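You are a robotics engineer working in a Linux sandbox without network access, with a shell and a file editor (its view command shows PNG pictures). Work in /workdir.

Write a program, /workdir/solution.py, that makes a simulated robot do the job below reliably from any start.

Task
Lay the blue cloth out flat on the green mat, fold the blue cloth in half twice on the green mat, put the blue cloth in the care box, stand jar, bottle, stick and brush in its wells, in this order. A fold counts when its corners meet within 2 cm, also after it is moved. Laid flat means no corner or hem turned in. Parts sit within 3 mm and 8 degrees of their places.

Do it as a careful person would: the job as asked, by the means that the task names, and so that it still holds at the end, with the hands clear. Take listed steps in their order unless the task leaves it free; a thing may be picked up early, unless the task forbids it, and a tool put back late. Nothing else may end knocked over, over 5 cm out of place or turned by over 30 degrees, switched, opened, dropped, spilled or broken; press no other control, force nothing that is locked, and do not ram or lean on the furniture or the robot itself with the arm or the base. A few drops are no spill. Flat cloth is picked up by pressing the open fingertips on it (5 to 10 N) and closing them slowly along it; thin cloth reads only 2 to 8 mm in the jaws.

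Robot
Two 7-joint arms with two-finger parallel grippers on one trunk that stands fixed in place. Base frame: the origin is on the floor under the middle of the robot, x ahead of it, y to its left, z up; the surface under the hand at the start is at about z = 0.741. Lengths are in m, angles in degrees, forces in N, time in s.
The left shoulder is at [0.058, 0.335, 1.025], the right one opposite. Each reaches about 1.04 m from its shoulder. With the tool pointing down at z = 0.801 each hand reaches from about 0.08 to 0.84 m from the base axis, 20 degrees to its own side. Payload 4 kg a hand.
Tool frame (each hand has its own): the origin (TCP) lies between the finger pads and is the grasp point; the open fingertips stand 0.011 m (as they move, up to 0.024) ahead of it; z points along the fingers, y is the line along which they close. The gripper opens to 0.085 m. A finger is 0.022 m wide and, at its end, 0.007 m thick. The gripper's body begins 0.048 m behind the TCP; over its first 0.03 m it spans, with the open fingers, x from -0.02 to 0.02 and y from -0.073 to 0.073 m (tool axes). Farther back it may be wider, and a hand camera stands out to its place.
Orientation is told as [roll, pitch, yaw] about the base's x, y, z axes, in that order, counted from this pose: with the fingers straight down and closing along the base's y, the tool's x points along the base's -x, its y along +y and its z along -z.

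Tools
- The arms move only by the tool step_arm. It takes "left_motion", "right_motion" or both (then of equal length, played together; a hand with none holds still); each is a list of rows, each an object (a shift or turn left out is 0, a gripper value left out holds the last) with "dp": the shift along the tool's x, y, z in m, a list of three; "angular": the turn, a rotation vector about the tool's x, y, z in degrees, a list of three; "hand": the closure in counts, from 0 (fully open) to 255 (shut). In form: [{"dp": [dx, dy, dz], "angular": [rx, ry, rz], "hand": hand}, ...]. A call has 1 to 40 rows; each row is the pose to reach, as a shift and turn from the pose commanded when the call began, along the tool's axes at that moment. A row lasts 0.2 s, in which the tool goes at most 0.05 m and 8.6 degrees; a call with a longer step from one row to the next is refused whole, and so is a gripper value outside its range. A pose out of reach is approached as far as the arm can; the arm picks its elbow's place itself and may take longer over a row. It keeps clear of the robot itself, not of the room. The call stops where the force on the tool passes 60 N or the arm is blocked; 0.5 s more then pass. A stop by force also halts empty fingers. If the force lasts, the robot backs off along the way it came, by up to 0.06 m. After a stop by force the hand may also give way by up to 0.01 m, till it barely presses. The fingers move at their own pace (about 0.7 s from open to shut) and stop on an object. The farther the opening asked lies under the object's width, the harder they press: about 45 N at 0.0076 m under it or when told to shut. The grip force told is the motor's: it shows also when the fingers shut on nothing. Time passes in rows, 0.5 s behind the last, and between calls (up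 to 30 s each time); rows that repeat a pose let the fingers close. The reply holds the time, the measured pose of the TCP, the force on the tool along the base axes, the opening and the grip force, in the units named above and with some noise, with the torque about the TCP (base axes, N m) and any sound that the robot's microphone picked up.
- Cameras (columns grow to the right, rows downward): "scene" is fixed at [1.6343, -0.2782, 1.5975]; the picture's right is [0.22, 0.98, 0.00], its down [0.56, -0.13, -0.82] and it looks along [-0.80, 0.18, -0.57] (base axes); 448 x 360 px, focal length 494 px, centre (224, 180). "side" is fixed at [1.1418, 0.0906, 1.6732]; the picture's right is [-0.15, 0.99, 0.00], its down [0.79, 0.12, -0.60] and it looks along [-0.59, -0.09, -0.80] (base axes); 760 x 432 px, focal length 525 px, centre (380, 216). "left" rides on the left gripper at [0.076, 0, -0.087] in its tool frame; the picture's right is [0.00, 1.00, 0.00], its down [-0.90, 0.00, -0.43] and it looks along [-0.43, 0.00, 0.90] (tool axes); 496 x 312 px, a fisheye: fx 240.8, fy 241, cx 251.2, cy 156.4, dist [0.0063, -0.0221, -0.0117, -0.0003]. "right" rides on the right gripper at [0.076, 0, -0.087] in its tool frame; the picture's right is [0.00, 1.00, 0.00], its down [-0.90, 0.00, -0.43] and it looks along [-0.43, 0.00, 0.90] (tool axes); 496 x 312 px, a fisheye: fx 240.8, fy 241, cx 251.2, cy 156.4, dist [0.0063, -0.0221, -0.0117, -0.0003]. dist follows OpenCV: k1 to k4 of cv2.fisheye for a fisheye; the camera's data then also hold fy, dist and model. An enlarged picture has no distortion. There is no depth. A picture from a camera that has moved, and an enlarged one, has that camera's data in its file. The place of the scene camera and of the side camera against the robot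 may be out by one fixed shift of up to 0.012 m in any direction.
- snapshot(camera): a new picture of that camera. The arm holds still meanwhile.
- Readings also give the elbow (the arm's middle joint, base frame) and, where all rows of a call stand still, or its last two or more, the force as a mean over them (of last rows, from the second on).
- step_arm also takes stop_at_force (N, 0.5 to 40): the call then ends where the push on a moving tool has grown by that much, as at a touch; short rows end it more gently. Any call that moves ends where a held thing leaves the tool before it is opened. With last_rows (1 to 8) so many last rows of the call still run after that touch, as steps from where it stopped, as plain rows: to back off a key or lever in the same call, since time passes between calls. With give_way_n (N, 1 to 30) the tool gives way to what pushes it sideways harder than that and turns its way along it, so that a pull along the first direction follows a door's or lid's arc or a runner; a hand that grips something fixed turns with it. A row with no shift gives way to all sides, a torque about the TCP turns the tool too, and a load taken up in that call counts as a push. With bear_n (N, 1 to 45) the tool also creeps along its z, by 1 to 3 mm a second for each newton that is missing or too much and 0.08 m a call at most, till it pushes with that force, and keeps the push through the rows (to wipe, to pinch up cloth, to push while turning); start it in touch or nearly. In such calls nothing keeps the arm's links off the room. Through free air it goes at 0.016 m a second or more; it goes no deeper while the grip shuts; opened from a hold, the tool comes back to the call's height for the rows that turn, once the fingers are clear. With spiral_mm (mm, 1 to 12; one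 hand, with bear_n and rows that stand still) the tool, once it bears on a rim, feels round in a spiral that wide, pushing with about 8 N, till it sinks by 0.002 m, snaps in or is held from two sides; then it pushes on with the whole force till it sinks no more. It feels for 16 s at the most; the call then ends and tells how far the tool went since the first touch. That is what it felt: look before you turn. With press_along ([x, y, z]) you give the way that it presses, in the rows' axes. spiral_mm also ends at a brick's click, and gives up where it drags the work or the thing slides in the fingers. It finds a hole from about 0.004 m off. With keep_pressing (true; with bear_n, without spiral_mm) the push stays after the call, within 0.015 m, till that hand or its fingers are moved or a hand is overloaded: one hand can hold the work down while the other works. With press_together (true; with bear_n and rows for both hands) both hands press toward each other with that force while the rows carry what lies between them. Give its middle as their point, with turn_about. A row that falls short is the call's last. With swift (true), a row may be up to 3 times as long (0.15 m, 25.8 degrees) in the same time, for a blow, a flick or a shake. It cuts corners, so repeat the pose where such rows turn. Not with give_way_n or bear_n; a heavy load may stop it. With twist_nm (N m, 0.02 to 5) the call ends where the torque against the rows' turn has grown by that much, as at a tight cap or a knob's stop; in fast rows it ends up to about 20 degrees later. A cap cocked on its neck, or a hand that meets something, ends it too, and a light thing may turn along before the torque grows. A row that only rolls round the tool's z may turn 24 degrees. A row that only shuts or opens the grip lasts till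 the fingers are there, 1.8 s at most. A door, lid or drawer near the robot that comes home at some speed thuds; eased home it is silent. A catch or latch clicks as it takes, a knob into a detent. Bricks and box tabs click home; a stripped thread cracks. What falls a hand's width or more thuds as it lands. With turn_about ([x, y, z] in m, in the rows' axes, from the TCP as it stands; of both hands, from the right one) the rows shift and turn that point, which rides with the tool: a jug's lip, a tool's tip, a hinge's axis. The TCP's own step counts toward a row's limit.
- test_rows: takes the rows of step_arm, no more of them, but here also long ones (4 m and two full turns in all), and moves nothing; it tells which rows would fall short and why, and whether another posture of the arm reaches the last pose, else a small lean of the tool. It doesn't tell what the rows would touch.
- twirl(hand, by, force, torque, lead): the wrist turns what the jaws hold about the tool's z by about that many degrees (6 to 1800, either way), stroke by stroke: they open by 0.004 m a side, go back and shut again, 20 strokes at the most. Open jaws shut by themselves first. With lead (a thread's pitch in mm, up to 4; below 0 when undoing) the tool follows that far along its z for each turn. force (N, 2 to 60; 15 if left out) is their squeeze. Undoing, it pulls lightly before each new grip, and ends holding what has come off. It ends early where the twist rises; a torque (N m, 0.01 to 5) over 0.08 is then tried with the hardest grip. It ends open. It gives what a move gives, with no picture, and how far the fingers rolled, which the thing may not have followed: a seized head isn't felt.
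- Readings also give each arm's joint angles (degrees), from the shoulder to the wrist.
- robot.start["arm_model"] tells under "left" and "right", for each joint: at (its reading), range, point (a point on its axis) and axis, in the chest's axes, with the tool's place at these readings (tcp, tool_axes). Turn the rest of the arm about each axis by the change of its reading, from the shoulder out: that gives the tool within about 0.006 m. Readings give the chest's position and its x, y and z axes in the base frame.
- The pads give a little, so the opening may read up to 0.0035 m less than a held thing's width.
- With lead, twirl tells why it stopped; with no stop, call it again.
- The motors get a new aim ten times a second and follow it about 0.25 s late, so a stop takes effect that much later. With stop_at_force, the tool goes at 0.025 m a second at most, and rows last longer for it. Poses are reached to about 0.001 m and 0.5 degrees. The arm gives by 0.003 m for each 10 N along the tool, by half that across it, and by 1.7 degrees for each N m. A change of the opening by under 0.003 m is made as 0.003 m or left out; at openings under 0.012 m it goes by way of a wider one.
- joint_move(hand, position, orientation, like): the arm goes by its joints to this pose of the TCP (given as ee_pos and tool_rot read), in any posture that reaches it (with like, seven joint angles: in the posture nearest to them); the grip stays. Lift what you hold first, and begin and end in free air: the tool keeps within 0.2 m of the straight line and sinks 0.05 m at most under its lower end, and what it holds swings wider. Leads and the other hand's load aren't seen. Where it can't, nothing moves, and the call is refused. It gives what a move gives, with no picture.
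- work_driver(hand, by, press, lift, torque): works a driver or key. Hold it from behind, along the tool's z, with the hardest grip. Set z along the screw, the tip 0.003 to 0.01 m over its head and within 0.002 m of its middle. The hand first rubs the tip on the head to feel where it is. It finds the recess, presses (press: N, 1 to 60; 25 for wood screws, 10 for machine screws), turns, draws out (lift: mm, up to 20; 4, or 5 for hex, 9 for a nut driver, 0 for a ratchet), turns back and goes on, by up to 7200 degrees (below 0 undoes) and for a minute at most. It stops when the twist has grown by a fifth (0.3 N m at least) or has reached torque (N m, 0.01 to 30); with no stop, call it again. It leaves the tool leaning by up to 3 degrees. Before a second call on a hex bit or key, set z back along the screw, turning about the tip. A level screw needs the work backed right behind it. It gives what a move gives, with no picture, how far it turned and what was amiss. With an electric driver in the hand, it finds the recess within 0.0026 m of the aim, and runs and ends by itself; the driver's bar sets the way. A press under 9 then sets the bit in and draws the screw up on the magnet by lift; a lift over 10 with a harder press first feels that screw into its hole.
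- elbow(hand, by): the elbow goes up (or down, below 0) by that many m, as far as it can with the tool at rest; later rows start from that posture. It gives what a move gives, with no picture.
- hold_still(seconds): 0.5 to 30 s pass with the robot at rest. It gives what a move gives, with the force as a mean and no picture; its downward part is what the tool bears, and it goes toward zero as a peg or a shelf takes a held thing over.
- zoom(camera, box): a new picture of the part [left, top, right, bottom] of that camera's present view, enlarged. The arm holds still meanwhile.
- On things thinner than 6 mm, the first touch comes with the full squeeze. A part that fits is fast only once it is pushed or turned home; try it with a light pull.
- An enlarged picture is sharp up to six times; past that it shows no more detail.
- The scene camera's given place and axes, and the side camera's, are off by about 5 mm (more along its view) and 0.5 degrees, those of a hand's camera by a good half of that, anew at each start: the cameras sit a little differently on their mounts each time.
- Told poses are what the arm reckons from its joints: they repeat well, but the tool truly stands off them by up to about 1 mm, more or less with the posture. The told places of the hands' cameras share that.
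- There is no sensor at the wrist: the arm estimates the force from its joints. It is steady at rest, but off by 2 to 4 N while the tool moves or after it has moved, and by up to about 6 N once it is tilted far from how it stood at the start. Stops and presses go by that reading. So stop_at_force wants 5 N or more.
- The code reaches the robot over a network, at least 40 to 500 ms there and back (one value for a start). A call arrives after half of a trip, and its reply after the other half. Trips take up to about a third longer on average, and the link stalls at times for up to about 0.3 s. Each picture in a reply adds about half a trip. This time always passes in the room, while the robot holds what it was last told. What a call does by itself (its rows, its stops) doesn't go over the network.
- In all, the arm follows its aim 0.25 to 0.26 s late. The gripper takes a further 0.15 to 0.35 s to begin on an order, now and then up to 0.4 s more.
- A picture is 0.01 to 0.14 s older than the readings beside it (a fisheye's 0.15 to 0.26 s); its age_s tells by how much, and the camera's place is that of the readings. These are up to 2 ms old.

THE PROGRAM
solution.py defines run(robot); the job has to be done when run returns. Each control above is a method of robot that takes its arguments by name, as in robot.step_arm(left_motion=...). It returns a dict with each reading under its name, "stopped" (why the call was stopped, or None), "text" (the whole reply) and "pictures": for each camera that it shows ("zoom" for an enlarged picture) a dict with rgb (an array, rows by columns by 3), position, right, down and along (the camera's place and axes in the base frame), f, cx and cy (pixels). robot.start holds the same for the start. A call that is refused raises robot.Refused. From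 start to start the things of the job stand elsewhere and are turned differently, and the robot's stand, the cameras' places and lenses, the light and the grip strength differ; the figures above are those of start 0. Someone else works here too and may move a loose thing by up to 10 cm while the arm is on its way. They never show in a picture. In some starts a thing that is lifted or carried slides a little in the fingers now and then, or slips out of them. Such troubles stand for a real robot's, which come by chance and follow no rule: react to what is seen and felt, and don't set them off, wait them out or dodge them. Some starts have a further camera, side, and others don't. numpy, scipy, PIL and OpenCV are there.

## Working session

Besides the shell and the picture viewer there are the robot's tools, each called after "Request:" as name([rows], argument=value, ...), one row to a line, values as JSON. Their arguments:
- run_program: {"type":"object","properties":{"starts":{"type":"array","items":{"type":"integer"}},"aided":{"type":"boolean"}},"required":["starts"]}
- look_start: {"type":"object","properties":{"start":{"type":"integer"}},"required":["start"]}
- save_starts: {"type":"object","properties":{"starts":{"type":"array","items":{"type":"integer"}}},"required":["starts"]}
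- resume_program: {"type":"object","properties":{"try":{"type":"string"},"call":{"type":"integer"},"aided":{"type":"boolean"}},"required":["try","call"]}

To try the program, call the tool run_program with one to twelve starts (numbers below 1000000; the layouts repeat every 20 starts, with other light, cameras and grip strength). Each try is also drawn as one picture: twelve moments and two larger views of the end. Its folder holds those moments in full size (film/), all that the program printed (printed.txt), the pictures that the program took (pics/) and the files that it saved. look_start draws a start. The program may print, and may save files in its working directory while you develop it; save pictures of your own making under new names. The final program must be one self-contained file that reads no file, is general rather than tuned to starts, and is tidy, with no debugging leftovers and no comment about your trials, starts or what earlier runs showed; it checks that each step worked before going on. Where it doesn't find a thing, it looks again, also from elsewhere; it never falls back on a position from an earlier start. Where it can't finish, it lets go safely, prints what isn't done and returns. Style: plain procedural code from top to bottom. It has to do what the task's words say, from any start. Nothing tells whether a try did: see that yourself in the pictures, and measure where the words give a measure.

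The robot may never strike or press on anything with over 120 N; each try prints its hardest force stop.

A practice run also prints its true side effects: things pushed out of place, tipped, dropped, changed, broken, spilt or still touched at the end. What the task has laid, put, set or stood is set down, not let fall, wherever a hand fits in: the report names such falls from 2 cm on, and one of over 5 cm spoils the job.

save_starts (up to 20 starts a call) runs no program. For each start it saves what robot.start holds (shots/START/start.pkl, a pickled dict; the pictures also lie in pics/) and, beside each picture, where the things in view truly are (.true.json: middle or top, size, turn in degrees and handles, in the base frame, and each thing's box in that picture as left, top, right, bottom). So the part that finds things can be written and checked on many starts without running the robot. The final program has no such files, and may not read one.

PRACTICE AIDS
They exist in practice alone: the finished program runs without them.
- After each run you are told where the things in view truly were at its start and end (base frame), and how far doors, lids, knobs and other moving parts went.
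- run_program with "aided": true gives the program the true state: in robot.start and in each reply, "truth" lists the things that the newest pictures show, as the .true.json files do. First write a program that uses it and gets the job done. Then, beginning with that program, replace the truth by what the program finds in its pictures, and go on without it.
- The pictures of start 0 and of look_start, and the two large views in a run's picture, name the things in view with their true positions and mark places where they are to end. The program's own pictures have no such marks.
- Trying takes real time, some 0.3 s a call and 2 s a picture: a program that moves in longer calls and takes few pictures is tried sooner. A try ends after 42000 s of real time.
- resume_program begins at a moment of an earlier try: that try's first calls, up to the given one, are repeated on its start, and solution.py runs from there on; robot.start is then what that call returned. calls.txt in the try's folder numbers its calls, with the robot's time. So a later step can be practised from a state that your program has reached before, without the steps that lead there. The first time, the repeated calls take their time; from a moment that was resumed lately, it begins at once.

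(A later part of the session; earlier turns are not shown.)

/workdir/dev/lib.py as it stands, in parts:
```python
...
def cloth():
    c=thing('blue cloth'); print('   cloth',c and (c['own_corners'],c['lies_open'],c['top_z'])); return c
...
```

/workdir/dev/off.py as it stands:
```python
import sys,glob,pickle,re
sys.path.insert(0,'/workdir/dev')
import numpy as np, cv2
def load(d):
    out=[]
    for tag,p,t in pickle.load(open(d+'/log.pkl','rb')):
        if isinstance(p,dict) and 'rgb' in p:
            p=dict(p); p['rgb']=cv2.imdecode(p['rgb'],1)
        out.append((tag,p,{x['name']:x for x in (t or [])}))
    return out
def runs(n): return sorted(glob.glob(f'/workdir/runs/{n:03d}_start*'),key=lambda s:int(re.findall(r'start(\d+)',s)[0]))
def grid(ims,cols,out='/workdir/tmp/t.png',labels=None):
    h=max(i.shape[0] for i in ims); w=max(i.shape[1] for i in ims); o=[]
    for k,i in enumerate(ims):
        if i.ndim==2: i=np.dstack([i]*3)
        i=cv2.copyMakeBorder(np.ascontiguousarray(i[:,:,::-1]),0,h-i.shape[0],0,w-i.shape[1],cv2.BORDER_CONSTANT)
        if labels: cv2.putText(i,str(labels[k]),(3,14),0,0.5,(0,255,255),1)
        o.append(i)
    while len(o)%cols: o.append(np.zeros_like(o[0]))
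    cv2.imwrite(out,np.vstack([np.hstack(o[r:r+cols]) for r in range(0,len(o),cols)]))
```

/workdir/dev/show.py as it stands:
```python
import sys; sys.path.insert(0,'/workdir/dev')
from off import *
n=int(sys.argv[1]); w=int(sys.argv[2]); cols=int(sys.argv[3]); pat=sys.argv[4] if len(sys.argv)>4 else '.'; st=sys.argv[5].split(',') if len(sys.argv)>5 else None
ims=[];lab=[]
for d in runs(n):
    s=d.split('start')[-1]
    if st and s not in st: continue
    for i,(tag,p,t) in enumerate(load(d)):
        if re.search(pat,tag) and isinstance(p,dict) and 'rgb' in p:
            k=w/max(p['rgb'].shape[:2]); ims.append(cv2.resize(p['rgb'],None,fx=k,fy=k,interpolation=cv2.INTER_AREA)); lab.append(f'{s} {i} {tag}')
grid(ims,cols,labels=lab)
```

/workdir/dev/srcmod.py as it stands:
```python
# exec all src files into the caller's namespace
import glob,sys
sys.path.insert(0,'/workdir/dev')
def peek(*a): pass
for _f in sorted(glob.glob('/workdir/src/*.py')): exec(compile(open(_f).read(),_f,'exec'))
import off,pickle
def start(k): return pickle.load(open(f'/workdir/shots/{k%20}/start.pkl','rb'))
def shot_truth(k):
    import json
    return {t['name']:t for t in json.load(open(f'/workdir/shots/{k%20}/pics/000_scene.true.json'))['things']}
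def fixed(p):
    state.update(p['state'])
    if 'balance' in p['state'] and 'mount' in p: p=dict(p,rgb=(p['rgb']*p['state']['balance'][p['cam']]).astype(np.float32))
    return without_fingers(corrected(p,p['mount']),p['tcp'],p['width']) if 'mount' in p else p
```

```bash
cd /workdir; python3 dev/plans.py 29 20,22,24,25,26,30 look_at_cloth 0.2 11; cp tmp/t.png tmp/a.png; python3 dev/show.py 29 315 6 'ridge|astride|regrasp|hang|quarter' 21,23,28,29,31; cp tmp/t.png tmp/b.png; for s in 21 23 28 29 31; do echo == $s; cut -c1-140 runs/029_start$s/notes.txt | grep -v "hem\|taut"; done
```

```text
== 21
19.7 cloth (0.26, [101, 245, 123, 154, 71, 202]) sides [268, 244, 85, 161] gaps [4, 15, 2, 42] slack 255
19.7 haul
42.6 cloth (0.27, [101, 245, 129, 154, 82, 212]) sides [266, 239, 85, 157] gaps [4, 14, 2, 39] slack 247
42.6 haul
54.6 pinch ('l', 0.0019, 39.3)
67.6 cloth (0.68, [162, 292, 249, 258, 375, 306]) sides [270, 208, 267, 305] gaps [4, 7, 1, 8] slack 106
67.6 haul
79.0 pinch ('r', 0.0, 32.3)
85.5 cloth (0.68, [165, 304, 248, 270, 373, 301]) sides [276, 217, 255, 295] gaps [1, 7, 2, 3] slack 95
100.9 pinch ('l', 0.0015, 39.6) ('r', 0.0019, 40.0)
123.8 cloth (0.83, [269, 416, 305, 279, 385, 281]) sides [285, 314, 298, 262] gaps [20, 3, 17, 1] slack 61
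138.9 pinch ('l', 0.0019, 40.0) ('r', 0.0022, 5.3)
165.7 cloth (0.99, [309, 445, 316, 308, 436, 313]) sides [316, 309, 313, 317] gaps [2, 9, 1, 0] slack 10
185.4 pinch ('l', 0.0022, 6.9) ('r', 0.0019, 39.5)
199.3 cloth (0.51, [12, 318, 317, 306, 305, 2]) sides [318, 157, 316, 160] gaps [3, 3, 1, 2] slack 162
214.0 pinch ('l', 0.0, 32.3) ('r', 0.0019, 40.0)
222.9 cloth (0.48, [28, 298, 313, 270, 285, 20]) sides [315, 155, 302, 162] gaps [11, 4, 4, 3] slack 162
== 23
16.3 cloth (0.28, [109, 248, 160, 143, 107, 198]) sides [339, 391, 20, 155] gaps [10, 81, 49, 33] slack 298
16.3 haul
33.9 cloth (0.75, [142, 335, 296, 305, 388, 293]) sides [312, 205, 309, 276] gaps [6, 5, 3, 2] slack 104
54.8 pinch ('l', 0.002, 31.0) ('r', 0.0023, 3.5)
74.9 cloth (0.79, [255, 407, 313, 305, 392, 252]) sides [253, 314, 253, 313] gaps [5, 2, 3, 2] slack 64
92.0 pinch ('l', 0.002, 31.4) ('r', 0.0066, 15.6)
112.2 cloth (0.72, [257, 386, 309, 302, 375, 201]) sides [308, 262, 309, 200] gaps [5, 11, 8, 2] slack 107
128.3 pinch ('l', 0.0023, 3.2) ('r', 0.0023, 2.8)
153.2 cloth (0.98, [308, 446, 315, 311, 436, 313]) sides [308, 316, 316, 314] gaps [4, 0, 3, 4] slack 9
172.0 pinch ('l', 0.0023, 6.1) ('r', 0.0023, 4.6)
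185.9 cloth (0.5, [10, 322, 317, 313, 308, 6]) sides [157, 315, 158, 321] gaps [4, 2, 1, 4] slack 167
203.4 pinch ('l', 0.0016, 30.5) ('r', 0.002, 30.9)
222.4 regrasp 0.0016 0.0023
237.2 regrasp 0.0016 0.002
252.2 regrasp 0.0016 0.0031
257.9 hang 0.0016 0.0031
267.6 cloth (0.29, [127, 97, 18, 31, 131, 101]) sides [133, 169, 168, 218] gaps [6, 5, 7, 13] slack 184
281.0 refined 12 [0.001, 0.0009, -0.001, 0.0024, 0.0, -0.0001, -0.0012, 0.0001] 0.1474 [-0.1338, -0.2727, -0.1339, -0.3316, -0.1341, -0.3815
299.6 cloth (0.29, [127, 94, 18, 32, 130, 98]) sides [143, 172, 166, 219] gaps [13, 4, 8, 15] slack 181
== 28
19.7 cloth (0.29, [104, 245, 129, 162, 69, 215]) sides [296, 232, 77, 156] gaps [11, 31, 11, 28] slack 251
19.7 haul
38.4 cloth (0.79, [153, 346, 290, 307, 383, 291]) sides [311, 227, 313, 275] gaps [4, 5, 4, 2] slack 92
56.8 pinch ('l', 0.002, 19.8) ('r', 0.0016, 19.4)
78.2 cloth (0.83, [264, 415, 312, 305, 395, 260]) sides [257, 314, 266, 310] gaps [4, 2, 5, 3] slack 60
95.1 pinch ('l', 0.002, 19.2) ('r', 0.002, 20.0)
121.6 cloth (0.92, [269, 422, 316, 308, 428, 310]) sides [312, 267, 317, 316] gaps [6, 5, 2, 7] slack 49
121.6 stretch 6 [[0.6351, 0.0474], [0.371, 0.0265]] 0.049
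146.9 cloth (0.99, [306, 434, 317, 312, 444, 306]) sides [316, 304, 310, 315] gaps [3, 6, 4, 4] slack 13
163.7 pinch ('l', 0.002, 19.5) ('r', 0.002, 19.9)
178.0 cloth (0.5, [19, 324, 318, 313, 307, 9]) sides [155, 312, 160, 324] gaps [9, 2, 2, 7] slack 166
198.5 pinch ('l', 0.0, 16.1) ('r', 0.0016, 19.7)
207.4 cloth (0.48, [34, 301, 318, 275, 292, 19]) sides [321, 160, 284, 160] gaps [14, 23, 2, 1] slack 172
== 29
18.7 cloth (0.24, [90, 254, 150, 164, 106, 176]) sides [303, 142, 130, 146] gaps [24, 19, 16, 23] slack 197
18.7 haul
42.8 cloth (0.86, [211, 379, 311, 304, 421, 313]) sides [306, 221, 324, 340] gaps [4, 8, 12, 24] slack 107
63.5 pinch ('l', 0.0021, 26.2) ('r', 0.0018, 25.8)
86.5 cloth (0.81, [251, 411, 311, 300, 384, 259]) sides [251, 313, 263, 307] gaps [11, 4, 7, 2] slack 67
103.0 pinch ('l', 0.0021, 25.6) ('r', 0.0024, 2.7)
130.9 cloth (0.99, [310, 448, 319, 304, 435, 315]) sides [311, 319, 317, 311] gaps [7, 2, 2, 4] slack 12
153.1 pinch ('l', 0.0021, 25.7) ('r', 0.0021, 25.5)
167.2 cloth (0.5, [14, 318, 319, 305, 306, 3]) sides [156, 318, 159, 320] gaps [2, 2, 2, 5] slack 166
185.2 pinch ('l', 0.0032, 3.6) ('r', 0.0024, 3.6)
205.0 regrasp 0.0032 0.0032
210.7 hang 0.0032 0.0032
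221.6 cloth (0.27, [22, 29, 10, 12, 25, 35]) sides [159, 164, 157, 178] gaps [9, 4, 2, 4] slack 163
235.5 refined 12 [0.0014, 0.0005, -0.0005, 0.0016, -0.0022, 0.0002, -0.001, 0.0] 0.1196 [-0.1344, -0.2737, -0.1342, -0.3324, -0.134, -0.3822
249.5 stow 0.0021 False
261.1 cloth (0.27, [25, 30, 9, 11, 26, 34]) sides [190, 165, 162, 157] gaps [5, 9, 2, 2] slack 160
== 31
17.6 cloth (0.25, [98, 260, 107, 169, 50, 199]) sides [285, 218, 65, 158] gaps [8, 13, 3, 36] slack 264
17.6 haul
36.5 cloth (0.79, [156, 341, 298, 311, 400, 297]) sides [314, 225, 310, 276] gaps [5, 7, 2, 1] slack 85
55.2 pinch ('l', 0.0019, 42.3) ('r', 0.0015, 42.6)
76.0 cloth (0.84, [260, 412, 313, 297, 390, 261]) sides [262, 313, 263, 313] gaps [21, 2, 1, 2] slack 58
91.1 pinch ('l', 0.0025, 5.1) ('r', 0.0019, 42.5)
116.4 cloth (0.97, [301, 439, 318, 305, 434, 310]) sides [309, 300, 321, 319] gaps [6, 6, 3, 4] slack 20
116.4 stretch 6 [[0.72, 0.1219], [0.4232, 0.1269]] 0.0197
141.4 cloth (0.96, [309, 429, 313, 304, 441, 304]) sides [313, 308, 302, 311] gaps [5, 7, 3, 1] slack 8
160.6 pinch ('l', 0.0025, 4.9) ('r', 0.0019, 42.1)
175.0 cloth (0.5, [8, 315, 317, 310, 312, 7]) sides [157, 315, 159, 317] gaps [6, 3, 3, 5] slack 166
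192.2 pinch ('l', 0.0, 0.1) ('r', 0.0025, 4.5)
203.8 cloth (0.49, [27, 298, 316, 275, 293, 19]) sides [315, 155, 305, 160] gaps [8, 7, 6, 4] slack 168
```

View /workdir/tmp/a.png

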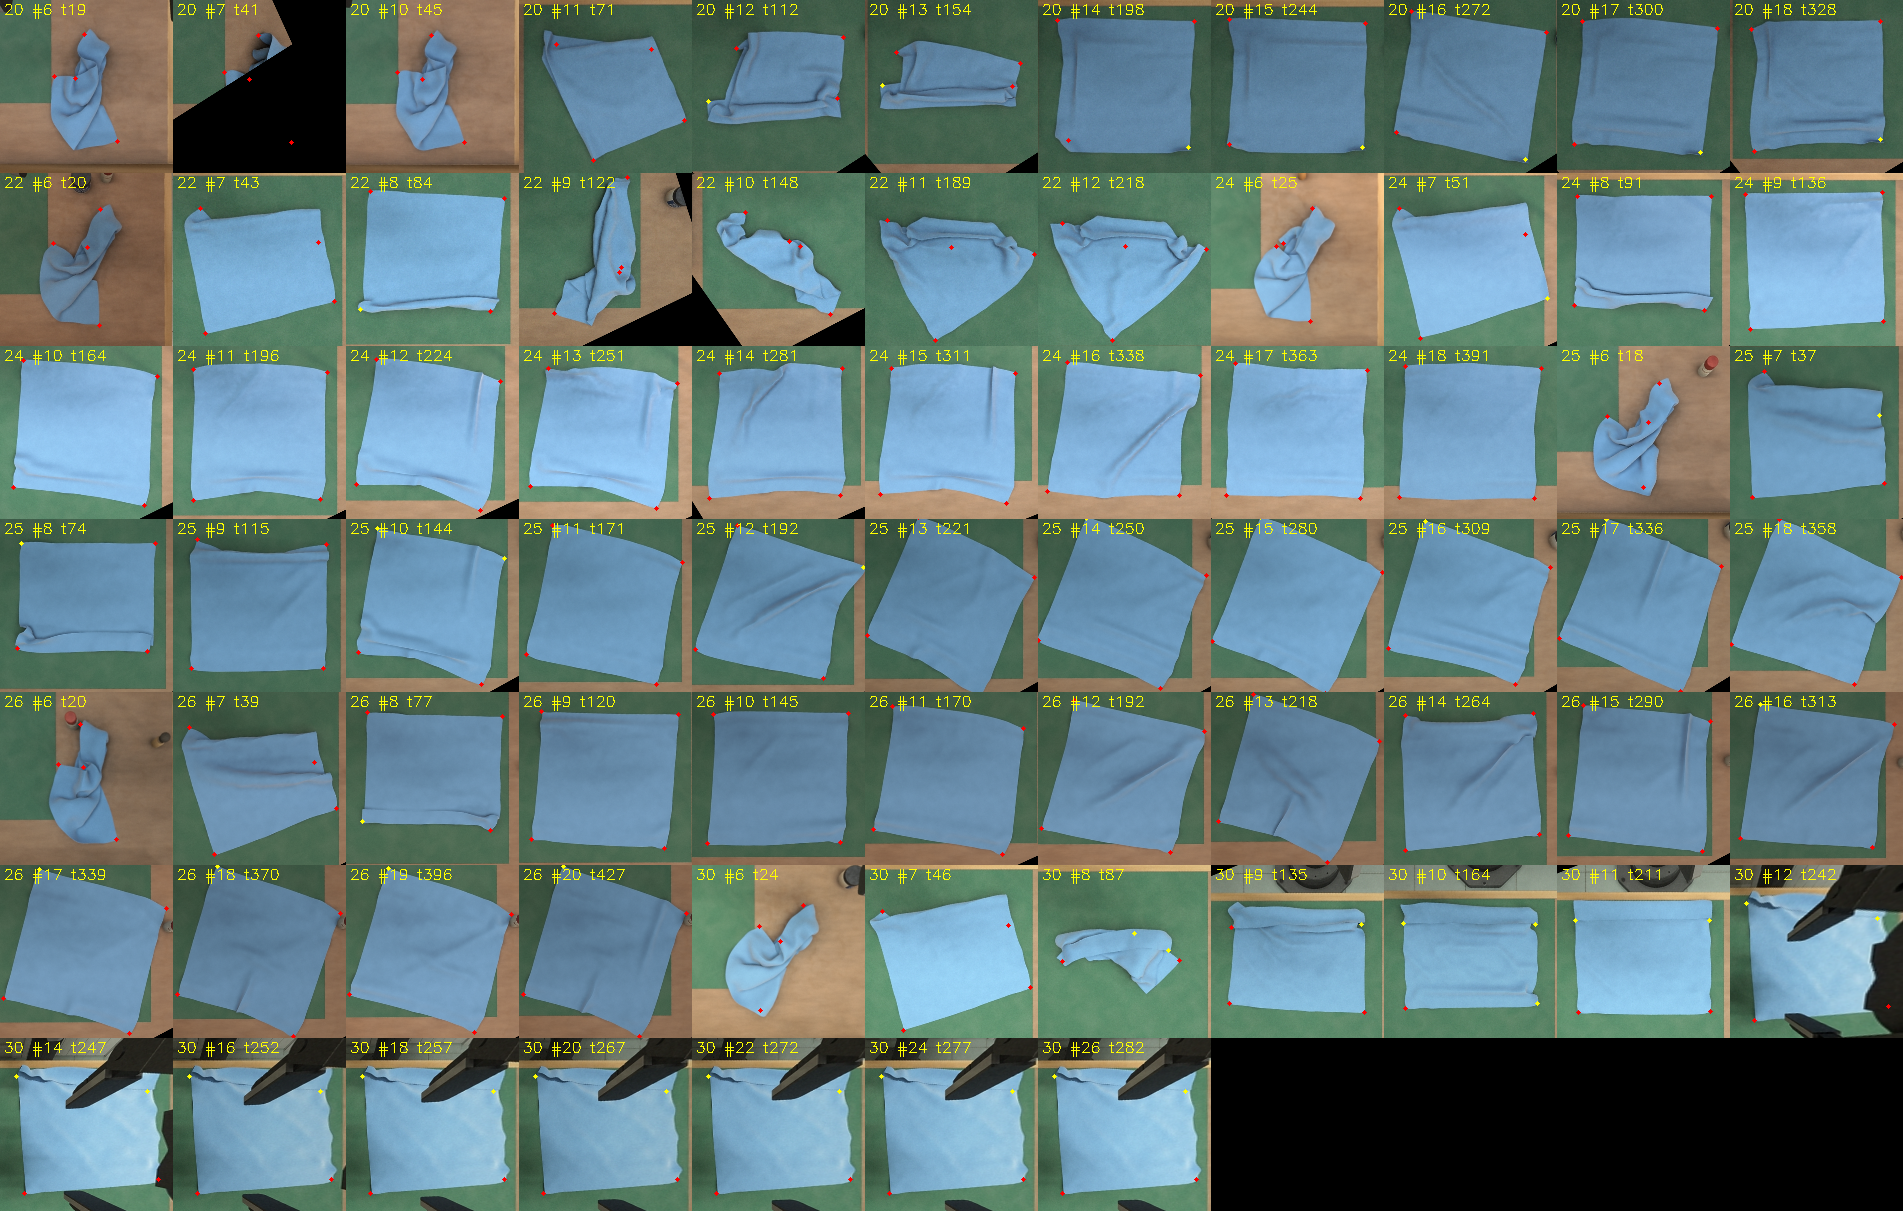

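View /workdir/tmp/b.png

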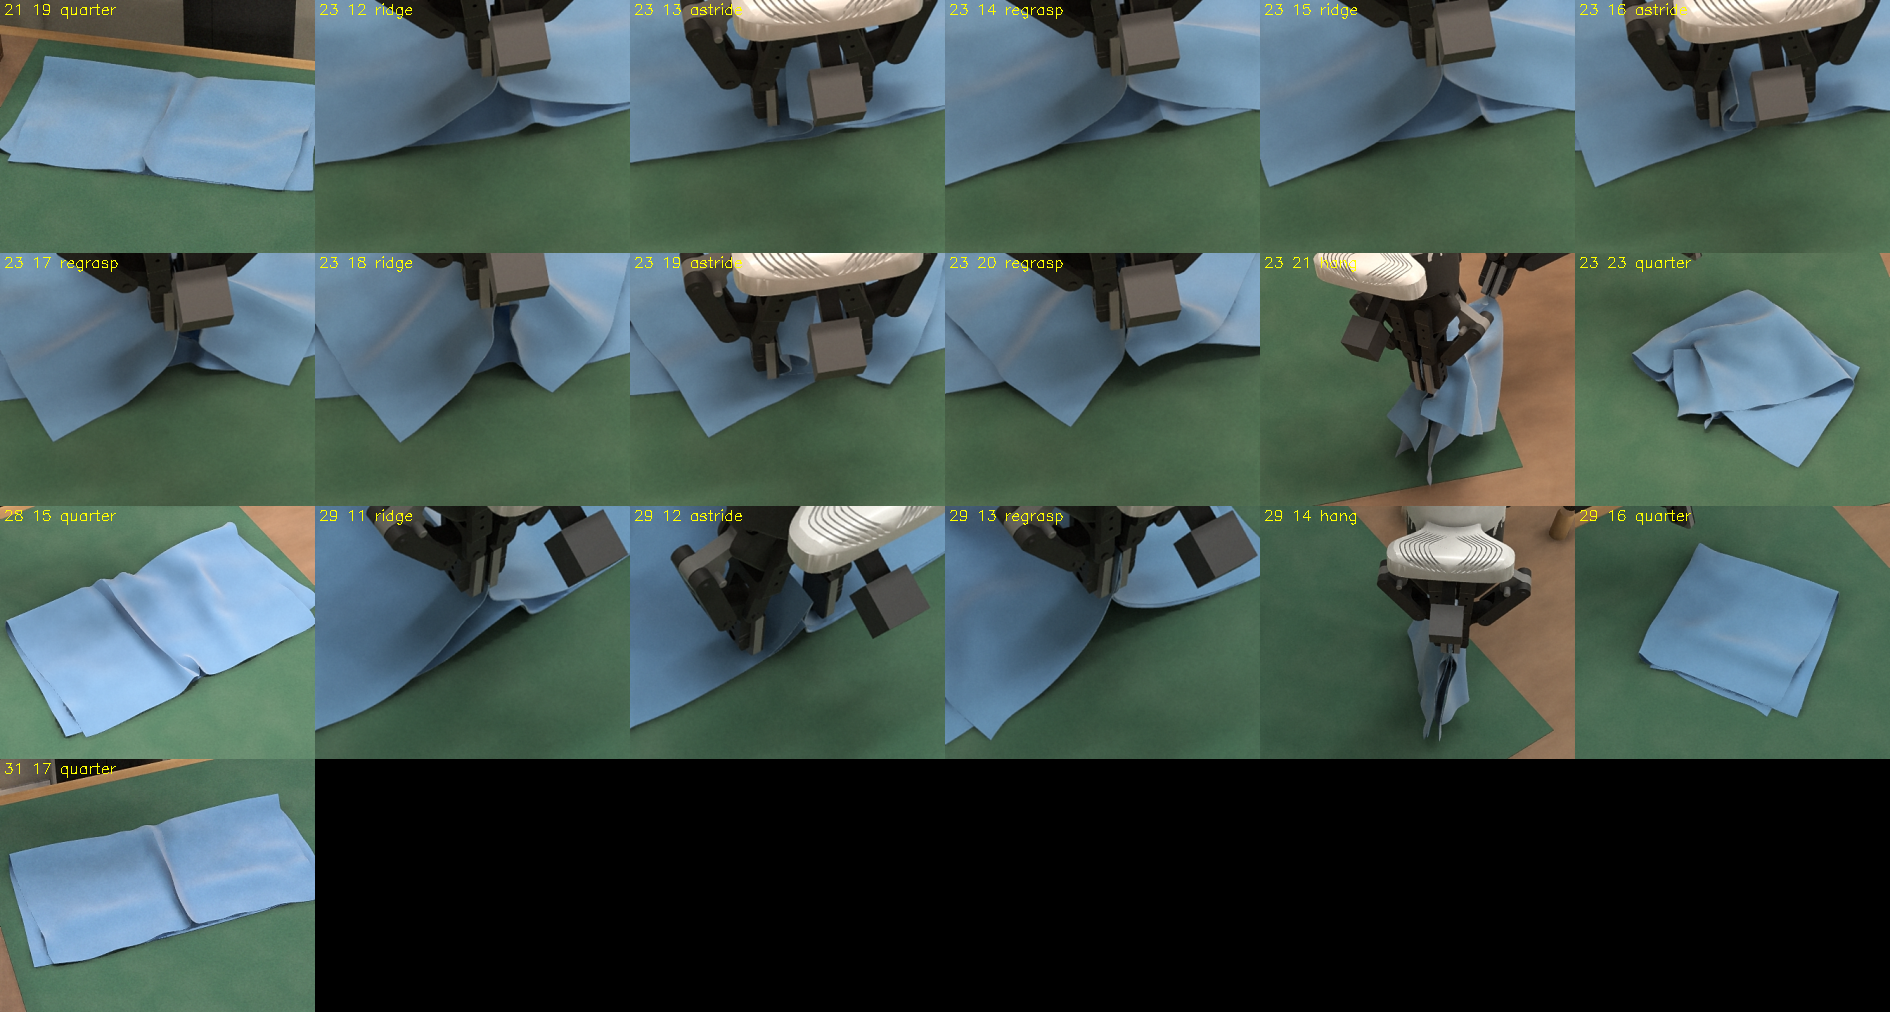

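```bash
cd /workdir
grep -l "ruck\|under" runs/027_*/notes.txt; for s in 2 5 6 11 12 10; do echo == $s; tail -12 runs/027_start$s/notes.txt | cut -c1-130 | grep -v "hem\|taut"; done; sed -n '/^def ruck/,/^def stow/p' tmp/src_v027/f_fold.py; cat tmp/v3.py
```

```text
== 2
96.8 cloth (0.89, [244, 402, 314, 246, 355, 275]) sides [305, 323, 290, 295] gaps [46, 2, 11, 6] strays [20, 2, 14, 24]
112.5 pinch ('l', 0.0024, 7.9) ('r', 0.0021, 36.0)
136.8 cloth (0.99, [312, 444, 318, 303, 437, 313]) sides [310, 313, 322, 318] gaps [3, 9, 2, 3] strays [1, 5, 1, 3]
147.3 pinch ('l', 0.0021, 36.0) ('r', 0.0021, 35.7)
161.7 cloth (0.52, [13, 320, 319, 307, 306, 4]) sides [156, 317, 159, 322] gaps [2, 2, 2, 5] strays [2, 2, 1, 1]
195.7 pinch ('l', 0.0024, 35.7) ('r', 0.0024, 4.1)
214.6 cloth (0.27, [16, 17, 2, 27, 16, 16]) sides [164, 163, 160, 159] gaps [5, 5, 3, 1] strays [3, 1, 5, 1]
228.7 refined 12 [-0.0008, 0.0001, -0.0004, 0.0008, 0.0038, 0.0004, -0.0005, 0.0002] 0.0938 [-0.1339, -0.273, -0.134, -0.3321, -0.
244.6 stow 0.0024
256.6 cloth (0.25, [22, 31, 20, 11, 3, 12]) sides [165, 134, 166, 180] gaps [6, 4, 0, 17] strays [1, 5, 19, 4]
== 5
175.0 cloth (0.57, [215, 342, 309, 176, 130, 257]) sides [183, 371, 292, 291] gaps [1, 61, 10, 54] strays [44, 5, 5, 24]
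193.2 pinch ('l', 0.0019, 22.3) ('r', 0.0019, 21.6)
221.8 cloth (0.89, [306, 440, 283, 308, 389, 280]) sides [306, 321, 261, 313] gaps [8, 5, 11, 3] strays [3, 11, 21, 3]
240.1 pinch ('l', 0.0019, 21.4) ('r', 0.0019, 22.2)
271.1 cloth (0.98, [311, 448, 315, 314, 432, 305]) sides [309, 311, 316, 316] gaps [8, 2, 5, 2] strays [4, 2, 13, 3]
290.3 pinch ('l', 0.0015, 22.3) ('r', 0.0019, 21.4)
== 6
300.1 cloth (0.94, [304, 430, 303, 298, 425, 304]) sides [322, 314, 293, 309] gaps [7, 10, 9, 6] strays [3, 9, 8, 4]
322.9 pinch ('l', 0.002, 23.0) ('r', 0.002, 22.1)
354.7 cloth (0.98, [301, 440, 311, 315, 437, 313]) sides [310, 312, 323, 318] gaps [9, 6, 4, 3] strays [5, 2, 3, 3]
371.8 pinch ('l', 0.0024, 4.0) ('r', 0.0024, 5.4)
388.5 cloth (0.52, [302, 311, 11, 10, 307, 316]) sides [318, 158, 322, 160] gaps [3, 3, 3, 2] strays [2, 1, 2, 0]
424.2 pinch ('l', 0.0015, 22.9) ('r', 0.0015, 23.1)
447.1 cloth (0.28, [20, 128, 143, 129, 151, 61]) sides [228, 120, 159, 252] gaps [61, 5, 5, 4] strays [26, 36, 5, 9]
466.7 refined 12 [-0.0002, -0.001, -0.0006, 0.0008, 0.0028, 0.0004, -0.0007, 0.0] 0.0923 [-0.1332, -0.2736, -0.133, -0.3324, -0.13
485.5 stow 0.0028
500.9 cloth (0.35, [43, 222, 181, 184, 174, 174]) sides [161, 278, 159, 204] gaps [3, 24, 27, 13] strays [17, 17, 29, 18]
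== 11
182.4 pinch ('l', 0.0024, 7.1) ('r', 0.0069, 26.2)
210.2 cloth (0.89, [309, 413, 310, 264, 433, 314]) sides [316, 295, 277, 315] gaps [8, 5, 2, 7] strays [1, 0, 22, 4]
227.2 pinch ('l', 0.002, 4.6) ('r', 0.002, 43.8)
255.8 cloth (1.0, [317, 441, 318, 308, 444, 308]) sides [315, 316, 309, 313] gaps [5, 2, 1, 5] strays [2, 2, 4, 3]
273.6 pinch ('l', 0.002, 43.6) ('r', 0.0015, 43.9)
289.0 cloth (0.53, [14, 323, 318, 312, 306, 18]) sides [326, 157, 321, 157] gaps [8, 5, 3, 6] strays [2, 2, 1, 5]
323.2 pinch ('l', 0.0, 35.1) ('r', 0.0015, 44.0)
331.7 cloth (0.46, [24, 280, 280, 256, 256, 15]) sides [284, 155, 280, 157] gaps [5, 3, 2, 5] strays [1, 1, 6, 2]
== 12
138.6 cloth (1.0, [311, 446, 318, 303, 434, 313]) sides [312, 313, 322, 320] gaps [6, 9, 2, 2] strays [2, 9, 1, 2]
153.8 pinch ('l', 0.0023, 4.5) ('r', 0.0023, 4.0)
179.8 cloth (0.99, [311, 446, 318, 304, 436, 315]) sides [311, 313, 322, 319] gaps [5, 8, 2, 3] strays [3, 8, 3, 2]
197.8 pinch ('l', 0.002, 24.3) ('r', 0.002, 23.8)
213.1 cloth (0.51, [16, 320, 319, 307, 306, 5]) sides [157, 320, 159, 319] gaps [2, 1, 3, 2] strays [2, 2, 2, 1]
250.3 pinch ('l', 0.0035, 6.4) ('r', 0.002, 24.0)
269.9 cloth (0.26, [22, 11, 8, 13, 21, 11]) sides [165, 162, 167, 163] gaps [4, 2, 8, 2] strays [2, 7, 1, 1]
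287.9 refined 12 [-0.0001, -0.0006, 0.0005, -0.0012, 0.0022, -0.0005, -0.0006, -0.0001] 0.214 [-0.1341, -0.2742, -0.134, -0.3328, 
303.2 stow 0.0027
316.6 cloth (0.24, [30, 44, 27, 17, 9, 22]) sides [169, 163, 154, 155] gaps [10, 6, 3, 1] strays [7, 4, 8, 8]
== 10
191.6 cloth (0.93, [231, 394, 313, 289, 413, 312]) sides [315, 274, 321, 323] gaps [7, 18, 2, 7] strays [2, 16, 3, 1]
213.5 pinch ('l', 0.0019, 32.1) ('r', 0.0019, 31.8)
243.5 cloth (0.98, [292, 445, 313, 301, 416, 313]) sides [313, 313, 319, 311] gaps [17, 5, 1, 3] strays [4, 2, 10, 2]
264.1 pinch ('l', 0.0019, 31.7) ('r', 0.0019, 31.5)
294.0 cloth (0.89, [290, 430, 299, 298, 393, 278]) sides [293, 318, 264, 317] gaps [17, 10, 4, 4] strays [6, 16, 4, 2]
313.0 pinch ('l', 0.0019, 32.0) ('r', 0.0019, 32.0)
import sys,re; sys.path.insert(0,'/workdir/dev')
from off import *
for d in runs(int(sys.argv[1])):
    s=d.split('start')[-1]
    if s not in sys.argv[2].split(','): continue
    L=load(d); steps={int(l.split()[0]):l for l in open(d+'/steps.txt')}
    for i,(tag,p,t) in enumerate(L):
        if i<int(sys.argv[3]) or 'blue cloth' not in t: continue
        n=p['n']
        while n not in steps: n-=1
        tips=[np.array(eval(x)) for x in re.findall(r'[LR](\[.*?\])',steps[n])]
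        C=np.array(t['blue cloth']['own_corners']); m=C.mean(0)
        print(s,i,tag[:22],p['cam'],p['time'],np.round(m,3).tolist(),np.round((C-m)*1000).astype(int).tolist(),'R',np.round(tips[1],3).tolist())
```

```bash
cd /workdir; ls tmp/src_v027 tmp/src_v027/src 2>/dev/null; sed -n '/^def fold_once/,/^def stow/p' $(find tmp/src_v027 -name f_fold.py | head -1); for s in 2 12 14 17 3 8; do echo == $s; tail -8 runs/027_start$s/notes.txt | cut -c1-100 | grep -v "hem\|taut\|refined"; done; python3 tmp/v3.py 27 2,12 11 | grep -v survey | cut -c1-170;  python3 dev/show.py 27 315 6 'ruck|ledge|under|hang|quarter' 2,12,6,11,14
```

```text
tmp/src_v027:
a_base.py
b_survey.py
c_outline.py
d_handle.py
e_spread.py
f_fold.py
g_discs.py
h_box.py
i_things.py
def fold_once(cloth):
    """Lift the flat cloth by its middle line and lay it down double, with the crease toward the robot."""
    corners = facing(cloth)
    ends = {LEFT: corners[2:].mean(0), RIGHT: corners[:2].mean(0)}
    line = angle(ends[LEFT] - ends[RIGHT])
    if not pinch({hand: touch_pose(hand, ends[hand] + 0.002 * unit(line - 90) - SIGN[hand] * 0.017 * unit(line),
                                   line - 90 + 90 * SIGN[hand]) for hand in HANDS}):
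        return False
    hold = grasp()
    half = np.mean([norm(corners[1] - corners[0]), norm(corners[2] - corners[3])]) / 2
    spot = on_mat([0.58, -0.08], [0.11, 0.035])
    foot, length = spot + [half / 2, 0], half - PINCH / 2
    state['cloth'] = spot
    if not (carry(hold, (hold['middle'], length + 0.03, 0)) and swing(hold, foot + [0.03, 0], length + 0.025, 90)
            and lay(hold, foot, unit(180), length, 0.015, lean=32)):
        return False
    slip_off()
    return True


def bare_hem(hem, out):
    """Ruck the upper layer back from this point of the open hems, so that the lower one shows."""
    width, back = 0.06, DEV['back']
    if not land({RIGHT: touch_pose(RIGHT, hem - (width / 2 + 0.013) * out, angle(out) - 90, width)}, width):
        return False
    widths = np.r_[np.linspace(width, width - back, 6)[1:], [width - back] * 3]
    knead(widths, {RIGHT: np.outer((width - np.r_[width, widths[:-1]]) / 2, -out)}, 6)
    return lift([RIGHT], 0.05)


def fold_twice(cloth):
    """Lift the doubled cloth by both ends of its short middle line and lay it down in four layers."""
    corners = facing(cloth)
    line = angle(corners[2] - corners[1] + corners[3] - corners[0]) - 90
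    out, crease, hem = unit(line), corners[[0, 3]].mean(0), corners[1:3].mean(0)
    travel({LEFT: rest_pose(LEFT)})
    if not bare_hem(hem, out):
        return False
    peek('bared', above(hem), 0.1)
    outline = look_at_cloth(RIGHT, 0.21)['outline']
    hem = hem + out * ((outline[np.argsort(norm(outline - hem))[:8]] - hem) @ out).mean()
    aside = DEV['offset'] * square_to(out)
    poses = {LEFT: touch_pose(LEFT, crease + aside + DEV['inset'] * out, line, lean=24),
             RIGHT: touch_pose(RIGHT, hem + aside - DEV['overlap'] * out, line, lean=DEV['lean'])}
    if not pinch(poses):
        return False
    hold = grasp()
    half = np.mean([norm(corners[2] - corners[1]), norm(corners[3] - corners[0])]) / 2
    spot = on_mat([0.57, -0.08], 0.11)
    foot, length = spot + [half / 2 + DEV['drag'], 0], half - PINCH / 2
    state['cloth'] = spot
    hold['seats'][LEFT][2] = -24
    carry(hold, (hold['middle'], 0.05, 0), speed=0.1, settle=1)
    DEV['tag'] = 'under'; close_up(RIGHT, above(hem), 0.06)
    if not carry(hold, (hold['middle'], length + 0.035, 0), speed=0.1):
        return False
    if not swing(hold, foot + [0.03, 0], length + 0.02, 90):
        return False
    peek('hang', above(foot, 0.08), 0.13)
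    if not lay(hold, foot, unit(180), length, 0.018, lean=32, drag=DEV['drag']):
        return False
    peek('laid', above(spot), 0.13)
    slip_off()
    return True


def stow_cloth(cloth):
== 2
136.8 cloth (0.99, [312, 444, 318, 303, 437, 313]) sides [310, 313, 322, 318] gaps [3, 9, 2, 3] stra
147.3 pinch ('l', 0.0021, 36.0) ('r', 0.0021, 35.7)
161.7 cloth (0.52, [13, 320, 319, 307, 306, 4]) sides [156, 317, 159, 322] gaps [2, 2, 2, 5] strays 
195.7 pinch ('l', 0.0024, 35.7) ('r', 0.0024, 4.1)
214.6 cloth (0.27, [16, 17, 2, 27, 16, 16]) sides [164, 163, 160, 159] gaps [5, 5, 3, 1] strays [3, 
244.6 stow 0.0024
256.6 cloth (0.25, [22, 31, 20, 11, 3, 12]) sides [165, 134, 166, 180] gaps [6, 4, 0, 17] strays [1,
== 12
179.8 cloth (0.99, [311, 446, 318, 304, 436, 315]) sides [311, 313, 322, 319] gaps [5, 8, 2, 3] stra
197.8 pinch ('l', 0.002, 24.3) ('r', 0.002, 23.8)
213.1 cloth (0.51, [16, 320, 319, 307, 306, 5]) sides [157, 320, 159, 319] gaps [2, 1, 3, 2] strays 
250.3 pinch ('l', 0.0035, 6.4) ('r', 0.002, 24.0)
269.9 cloth (0.26, [22, 11, 8, 13, 21, 11]) sides [165, 162, 167, 163] gaps [4, 2, 8, 2] strays [2, 
303.2 stow 0.0027
316.6 cloth (0.24, [30, 44, 27, 17, 9, 22]) sides [169, 163, 154, 155] gaps [10, 6, 3, 1] strays [7,
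== 14
242.3 cloth (0.84, [297, 393, 230, 276, 376, 284]) sides [317, 310, 301, 250] gaps [8, 30, 2, 14] st
259.2 pinch ('l', 0.0083, 19.6) ('r', 0.0016, 22.8)
288.1 cloth (0.9, [295, 434, 286, 295, 395, 298]) sides [303, 272, 320, 311] gaps [14, 11, 1, 2] str
304.7 pinch ('l', 0.0023, 3.4) ('r', 0.0023, 3.0)
== 17
255.3 cloth (0.87, [277, 424, 310, 310, 401, 268]) sides [305, 279, 313, 282] gaps [5, 11, 6, 2] str
272.7 pinch ('l', 0.0016, 1.5) ('r', 0.0024, 4.7)
294.1 cloth (0.29, [136, 151, 101, 256, 219, 52]) sides [180, 130, 279, 187] gaps [18, 16, 26, 33] s
309.5 pinch ('r', 0.0024, 6.3)
328.1 pinch ('l', 0.0019, 4.2)
== 3
245.0 cloth (0.95, [293, 443, 316, 313, 420, 298]) sides [310, 314, 303, 310] gaps [12, 1, 3, 4] str
260.9 pinch ('l', 0.0021, 36.8) ('r', 0.0024, 4.7)
276.6 cloth (0.53, [23, 336, 318, 313, 296, 37]) sides [155, 315, 171, 339] gaps [7, 4, 2, 20] stray
313.5 pinch ('l', 0.0027, 7.1) ('r', 0.0021, 10.5)
335.6 cloth (0.25, [19, 15, 28, 6, 23, 24]) sides [165, 148, 164, 168] gaps [3, 5, 4, 8] strays [2, 
371.1 stow 0.0033
385.4 cloth (0.25, [34, 79, 38, 53, 21, 68]) sides [160, 152, 187, 166] gaps [11, 6, 10, 11] strays 
== 8
201.3 pinch ('l', 0.0021, 31.4) ('r', 0.0021, 31.9)
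232.1 cloth (0.94, [300, 434, 303, 297, 425, 314]) sides [302, 321, 302, 308] gaps [3, 2, 5, 10] str
249.5 pinch ('l', 0.0025, 6.3) ('r', 0.0021, 32.0)
263.8 cloth (0.52, [303, 312, 24, 35, 310, 316]) sides [315, 159, 318, 173] gaps [3, 3, 3, 3] strays
295.1 pinch ('l', 0.0011, 0.6) ('r', 0.0015, 7.0)
316.2 cloth (0.3, [82, 87, 210, 32, 176, 153]) sides [206, 130, 310, 155] gaps [7, 26, 33, 29] stray
2 11 spread_cloth/look_at_c right 136.8 [0.586, -0.074, 0.742] [[-156, 161, 0], [156, 149, 0], [157, -154, 0], [-156, -157, 1]] R [0.531, -0.1, 1.113]
2 12 cloth_part/look_at_clo right 161.7 [0.652, -0.081, 0.742] [[1, 163, 0], [-2, 150, 1], [-1, -157, 1], [3, -156, 0]] R [0.532, -0.105, 1.038]
2 13 bared scene 173.3 [0.654, -0.079, 0.742] [[0, 161, 1], [-3, 144, 1], [3, -148, 0], [1, -158, 0]] R [0.597, -0.082, 0.812]
2 14 fold_twice/look_at_clo right 176.4 [0.654, -0.079, 0.742] [[0, 161, 1], [-3, 144, 1], [3, -148, 0], [1, -158, 0]] R [0.528, -0.106, 1.038]
2 15 under right 197.2 [0.656, -0.084, 0.743] [[2, 131, -1], [-2, 118, 1], [0, -123, 1], [2, -127, -1]] R [0.656, -0.082, 0.815]
2 16 hang scene 204.2 [0.728, -0.146, 0.76] [[14, -7, -3], [12, -5, 17], [-12, 13, -11], [-15, -2, -2]] R [0.729, -0.148, 0.924]
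2 17 laid scene 207.8 [0.65, -0.144, 0.743] [[3, -6, 0], [-14, -3, 1], [10, 11, 0], [2, -4, -1]] R [0.498, -0.149, 0.779]
2 18 cloth_part/look_at_clo right 214.6 [0.651, -0.144, 0.743] [[2, -5, 0], [-14, -3, 1], [9, 11, 0], [2, -3, -1]] R [0.521, -0.104, 0.924]
2 19 quarter scene 214.6 [0.651, -0.144, 0.743] [[2, -5, 0], [-14, -3, 1], [9, 11, 0], [2, -3, -1]] R [0.521, -0.104, 0.924]
2 24 hang scene 244.6 [0.644, -0.513, 0.786] [[8, 0, -7], [7, 8, 20], [-8, -5, -5], [-7, -4, -6]] R [0.646, -0.445, 0.948]
2 25 cloth_part/stow_cloth right 244.6 [0.645, -0.514, 0.786] [[7, 0, -7], [7, 9, 20], [-8, -4, -5], [-8, -3, -6]] R [0.646, -0.445, 0.948]
2 26 cloth_part/look_at_clo right 256.6 [0.643, -0.518, 0.748] [[18, 0, 0], [-4, 2, 1], [-13, -4, -1], [-2, 0, -1]] R [0.512, -0.434, 0.941]
12 11 spread_cloth/look_at_c right 138.6 [0.589, -0.002, 0.744] [[-157, 162, -2], [154, 149, 3], [158, -154, -2], [-155, -156, 0]] R [0.54, -0.029, 1.112]
12 12 laid side 165.4 [0.617, -0.004, 0.759] [[-133, 162, 15], [131, 150, -12], [136, -154, -17], [-134, -156, 15]] R [0.5, -0.146, 0.81]
12 13 spread_cloth/look_at_c right 179.8 [0.59, -0.003, 0.744] [[-157, 161, -2], [154, 150, 3], [159, -154, -2], [-156, -157, 0]] R [0.54, -0.03, 1.114]
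12 14 cloth_part/look_at_clo right 213.1 [0.653, -0.036, 0.745] [[3, 163, -2], [-3, 150, 4], [-2, -157, 1], [0, -156, -3]] R [0.534, -0.062, 1.037]
12 15 bared scene 226.8 [0.653, -0.035, 0.744] [[3, 162, -1], [-4, 143, 5], [2, -149, -1], [0, -157, -2]] R [0.6, -0.033, 0.817]
12 16 fold_twice/look_at_clo right 230.1 [0.653, -0.035, 0.744] [[3, 162, -1], [-4, 143, 5], [2, -149, -1], [0, -157, -2]] R [0.529, -0.061, 1.038]
12 17 under right 251.7 [0.656, -0.038, 0.746] [[4, 132, -3], [-5, 117, 3], [-2, -123, 2], [2, -125, -3]] R [0.656, -0.034, 0.815]
12 18 hang scene 259.1 [0.732, -0.15, 0.766] [[14, -5, -7], [14, 0, 15], [-17, 4, -1], [-10, 1, -9]] R [0.729, -0.148, 0.925]
12 19 laid scene 263.1 [0.645, -0.15, 0.746] [[7, -6, -1], [-11, 5, 6], [-3, -1, -3], [8, 2, -3]] R [0.497, -0.149, 0.779]
12 20 cloth_part/look_at_clo right 269.9 [0.645, -0.15, 0.746] [[7, -6, -1], [-11, 5, 6], [-3, -1, -3], [8, 2, -3]] R [0.523, -0.104, 0.923]
12 21 quarter scene 269.9 [0.645, -0.15, 0.746] [[7, -6, -1], [-11, 5, 6], [-3, -1, -3], [8, 2, -3]] R [0.523, -0.104, 0.923]
12 26 hang scene 303.2 [0.716, -0.422, 0.804] [[4, -1, -18], [16, -8, 44], [-10, 2, -7], [-10, 7, -20]] R [0.702, -0.343, 0.95]
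12 27 cloth_part/stow_cloth right 303.2 [0.716, -0.422, 0.804] [[5, -1, -18], [15, -8, 44], [-10, 1, -7], [-10, 7, -20]] R [0.702, -0.343, 0.95]
12 28 cloth_part/look_at_clo right 316.6 [0.69, -0.419, 0.75] [[24, 2, 1], [-5, 2, 4], [-17, -9, -2], [-2, 6, -3]] R [0.563, -0.344, 0.941]
```

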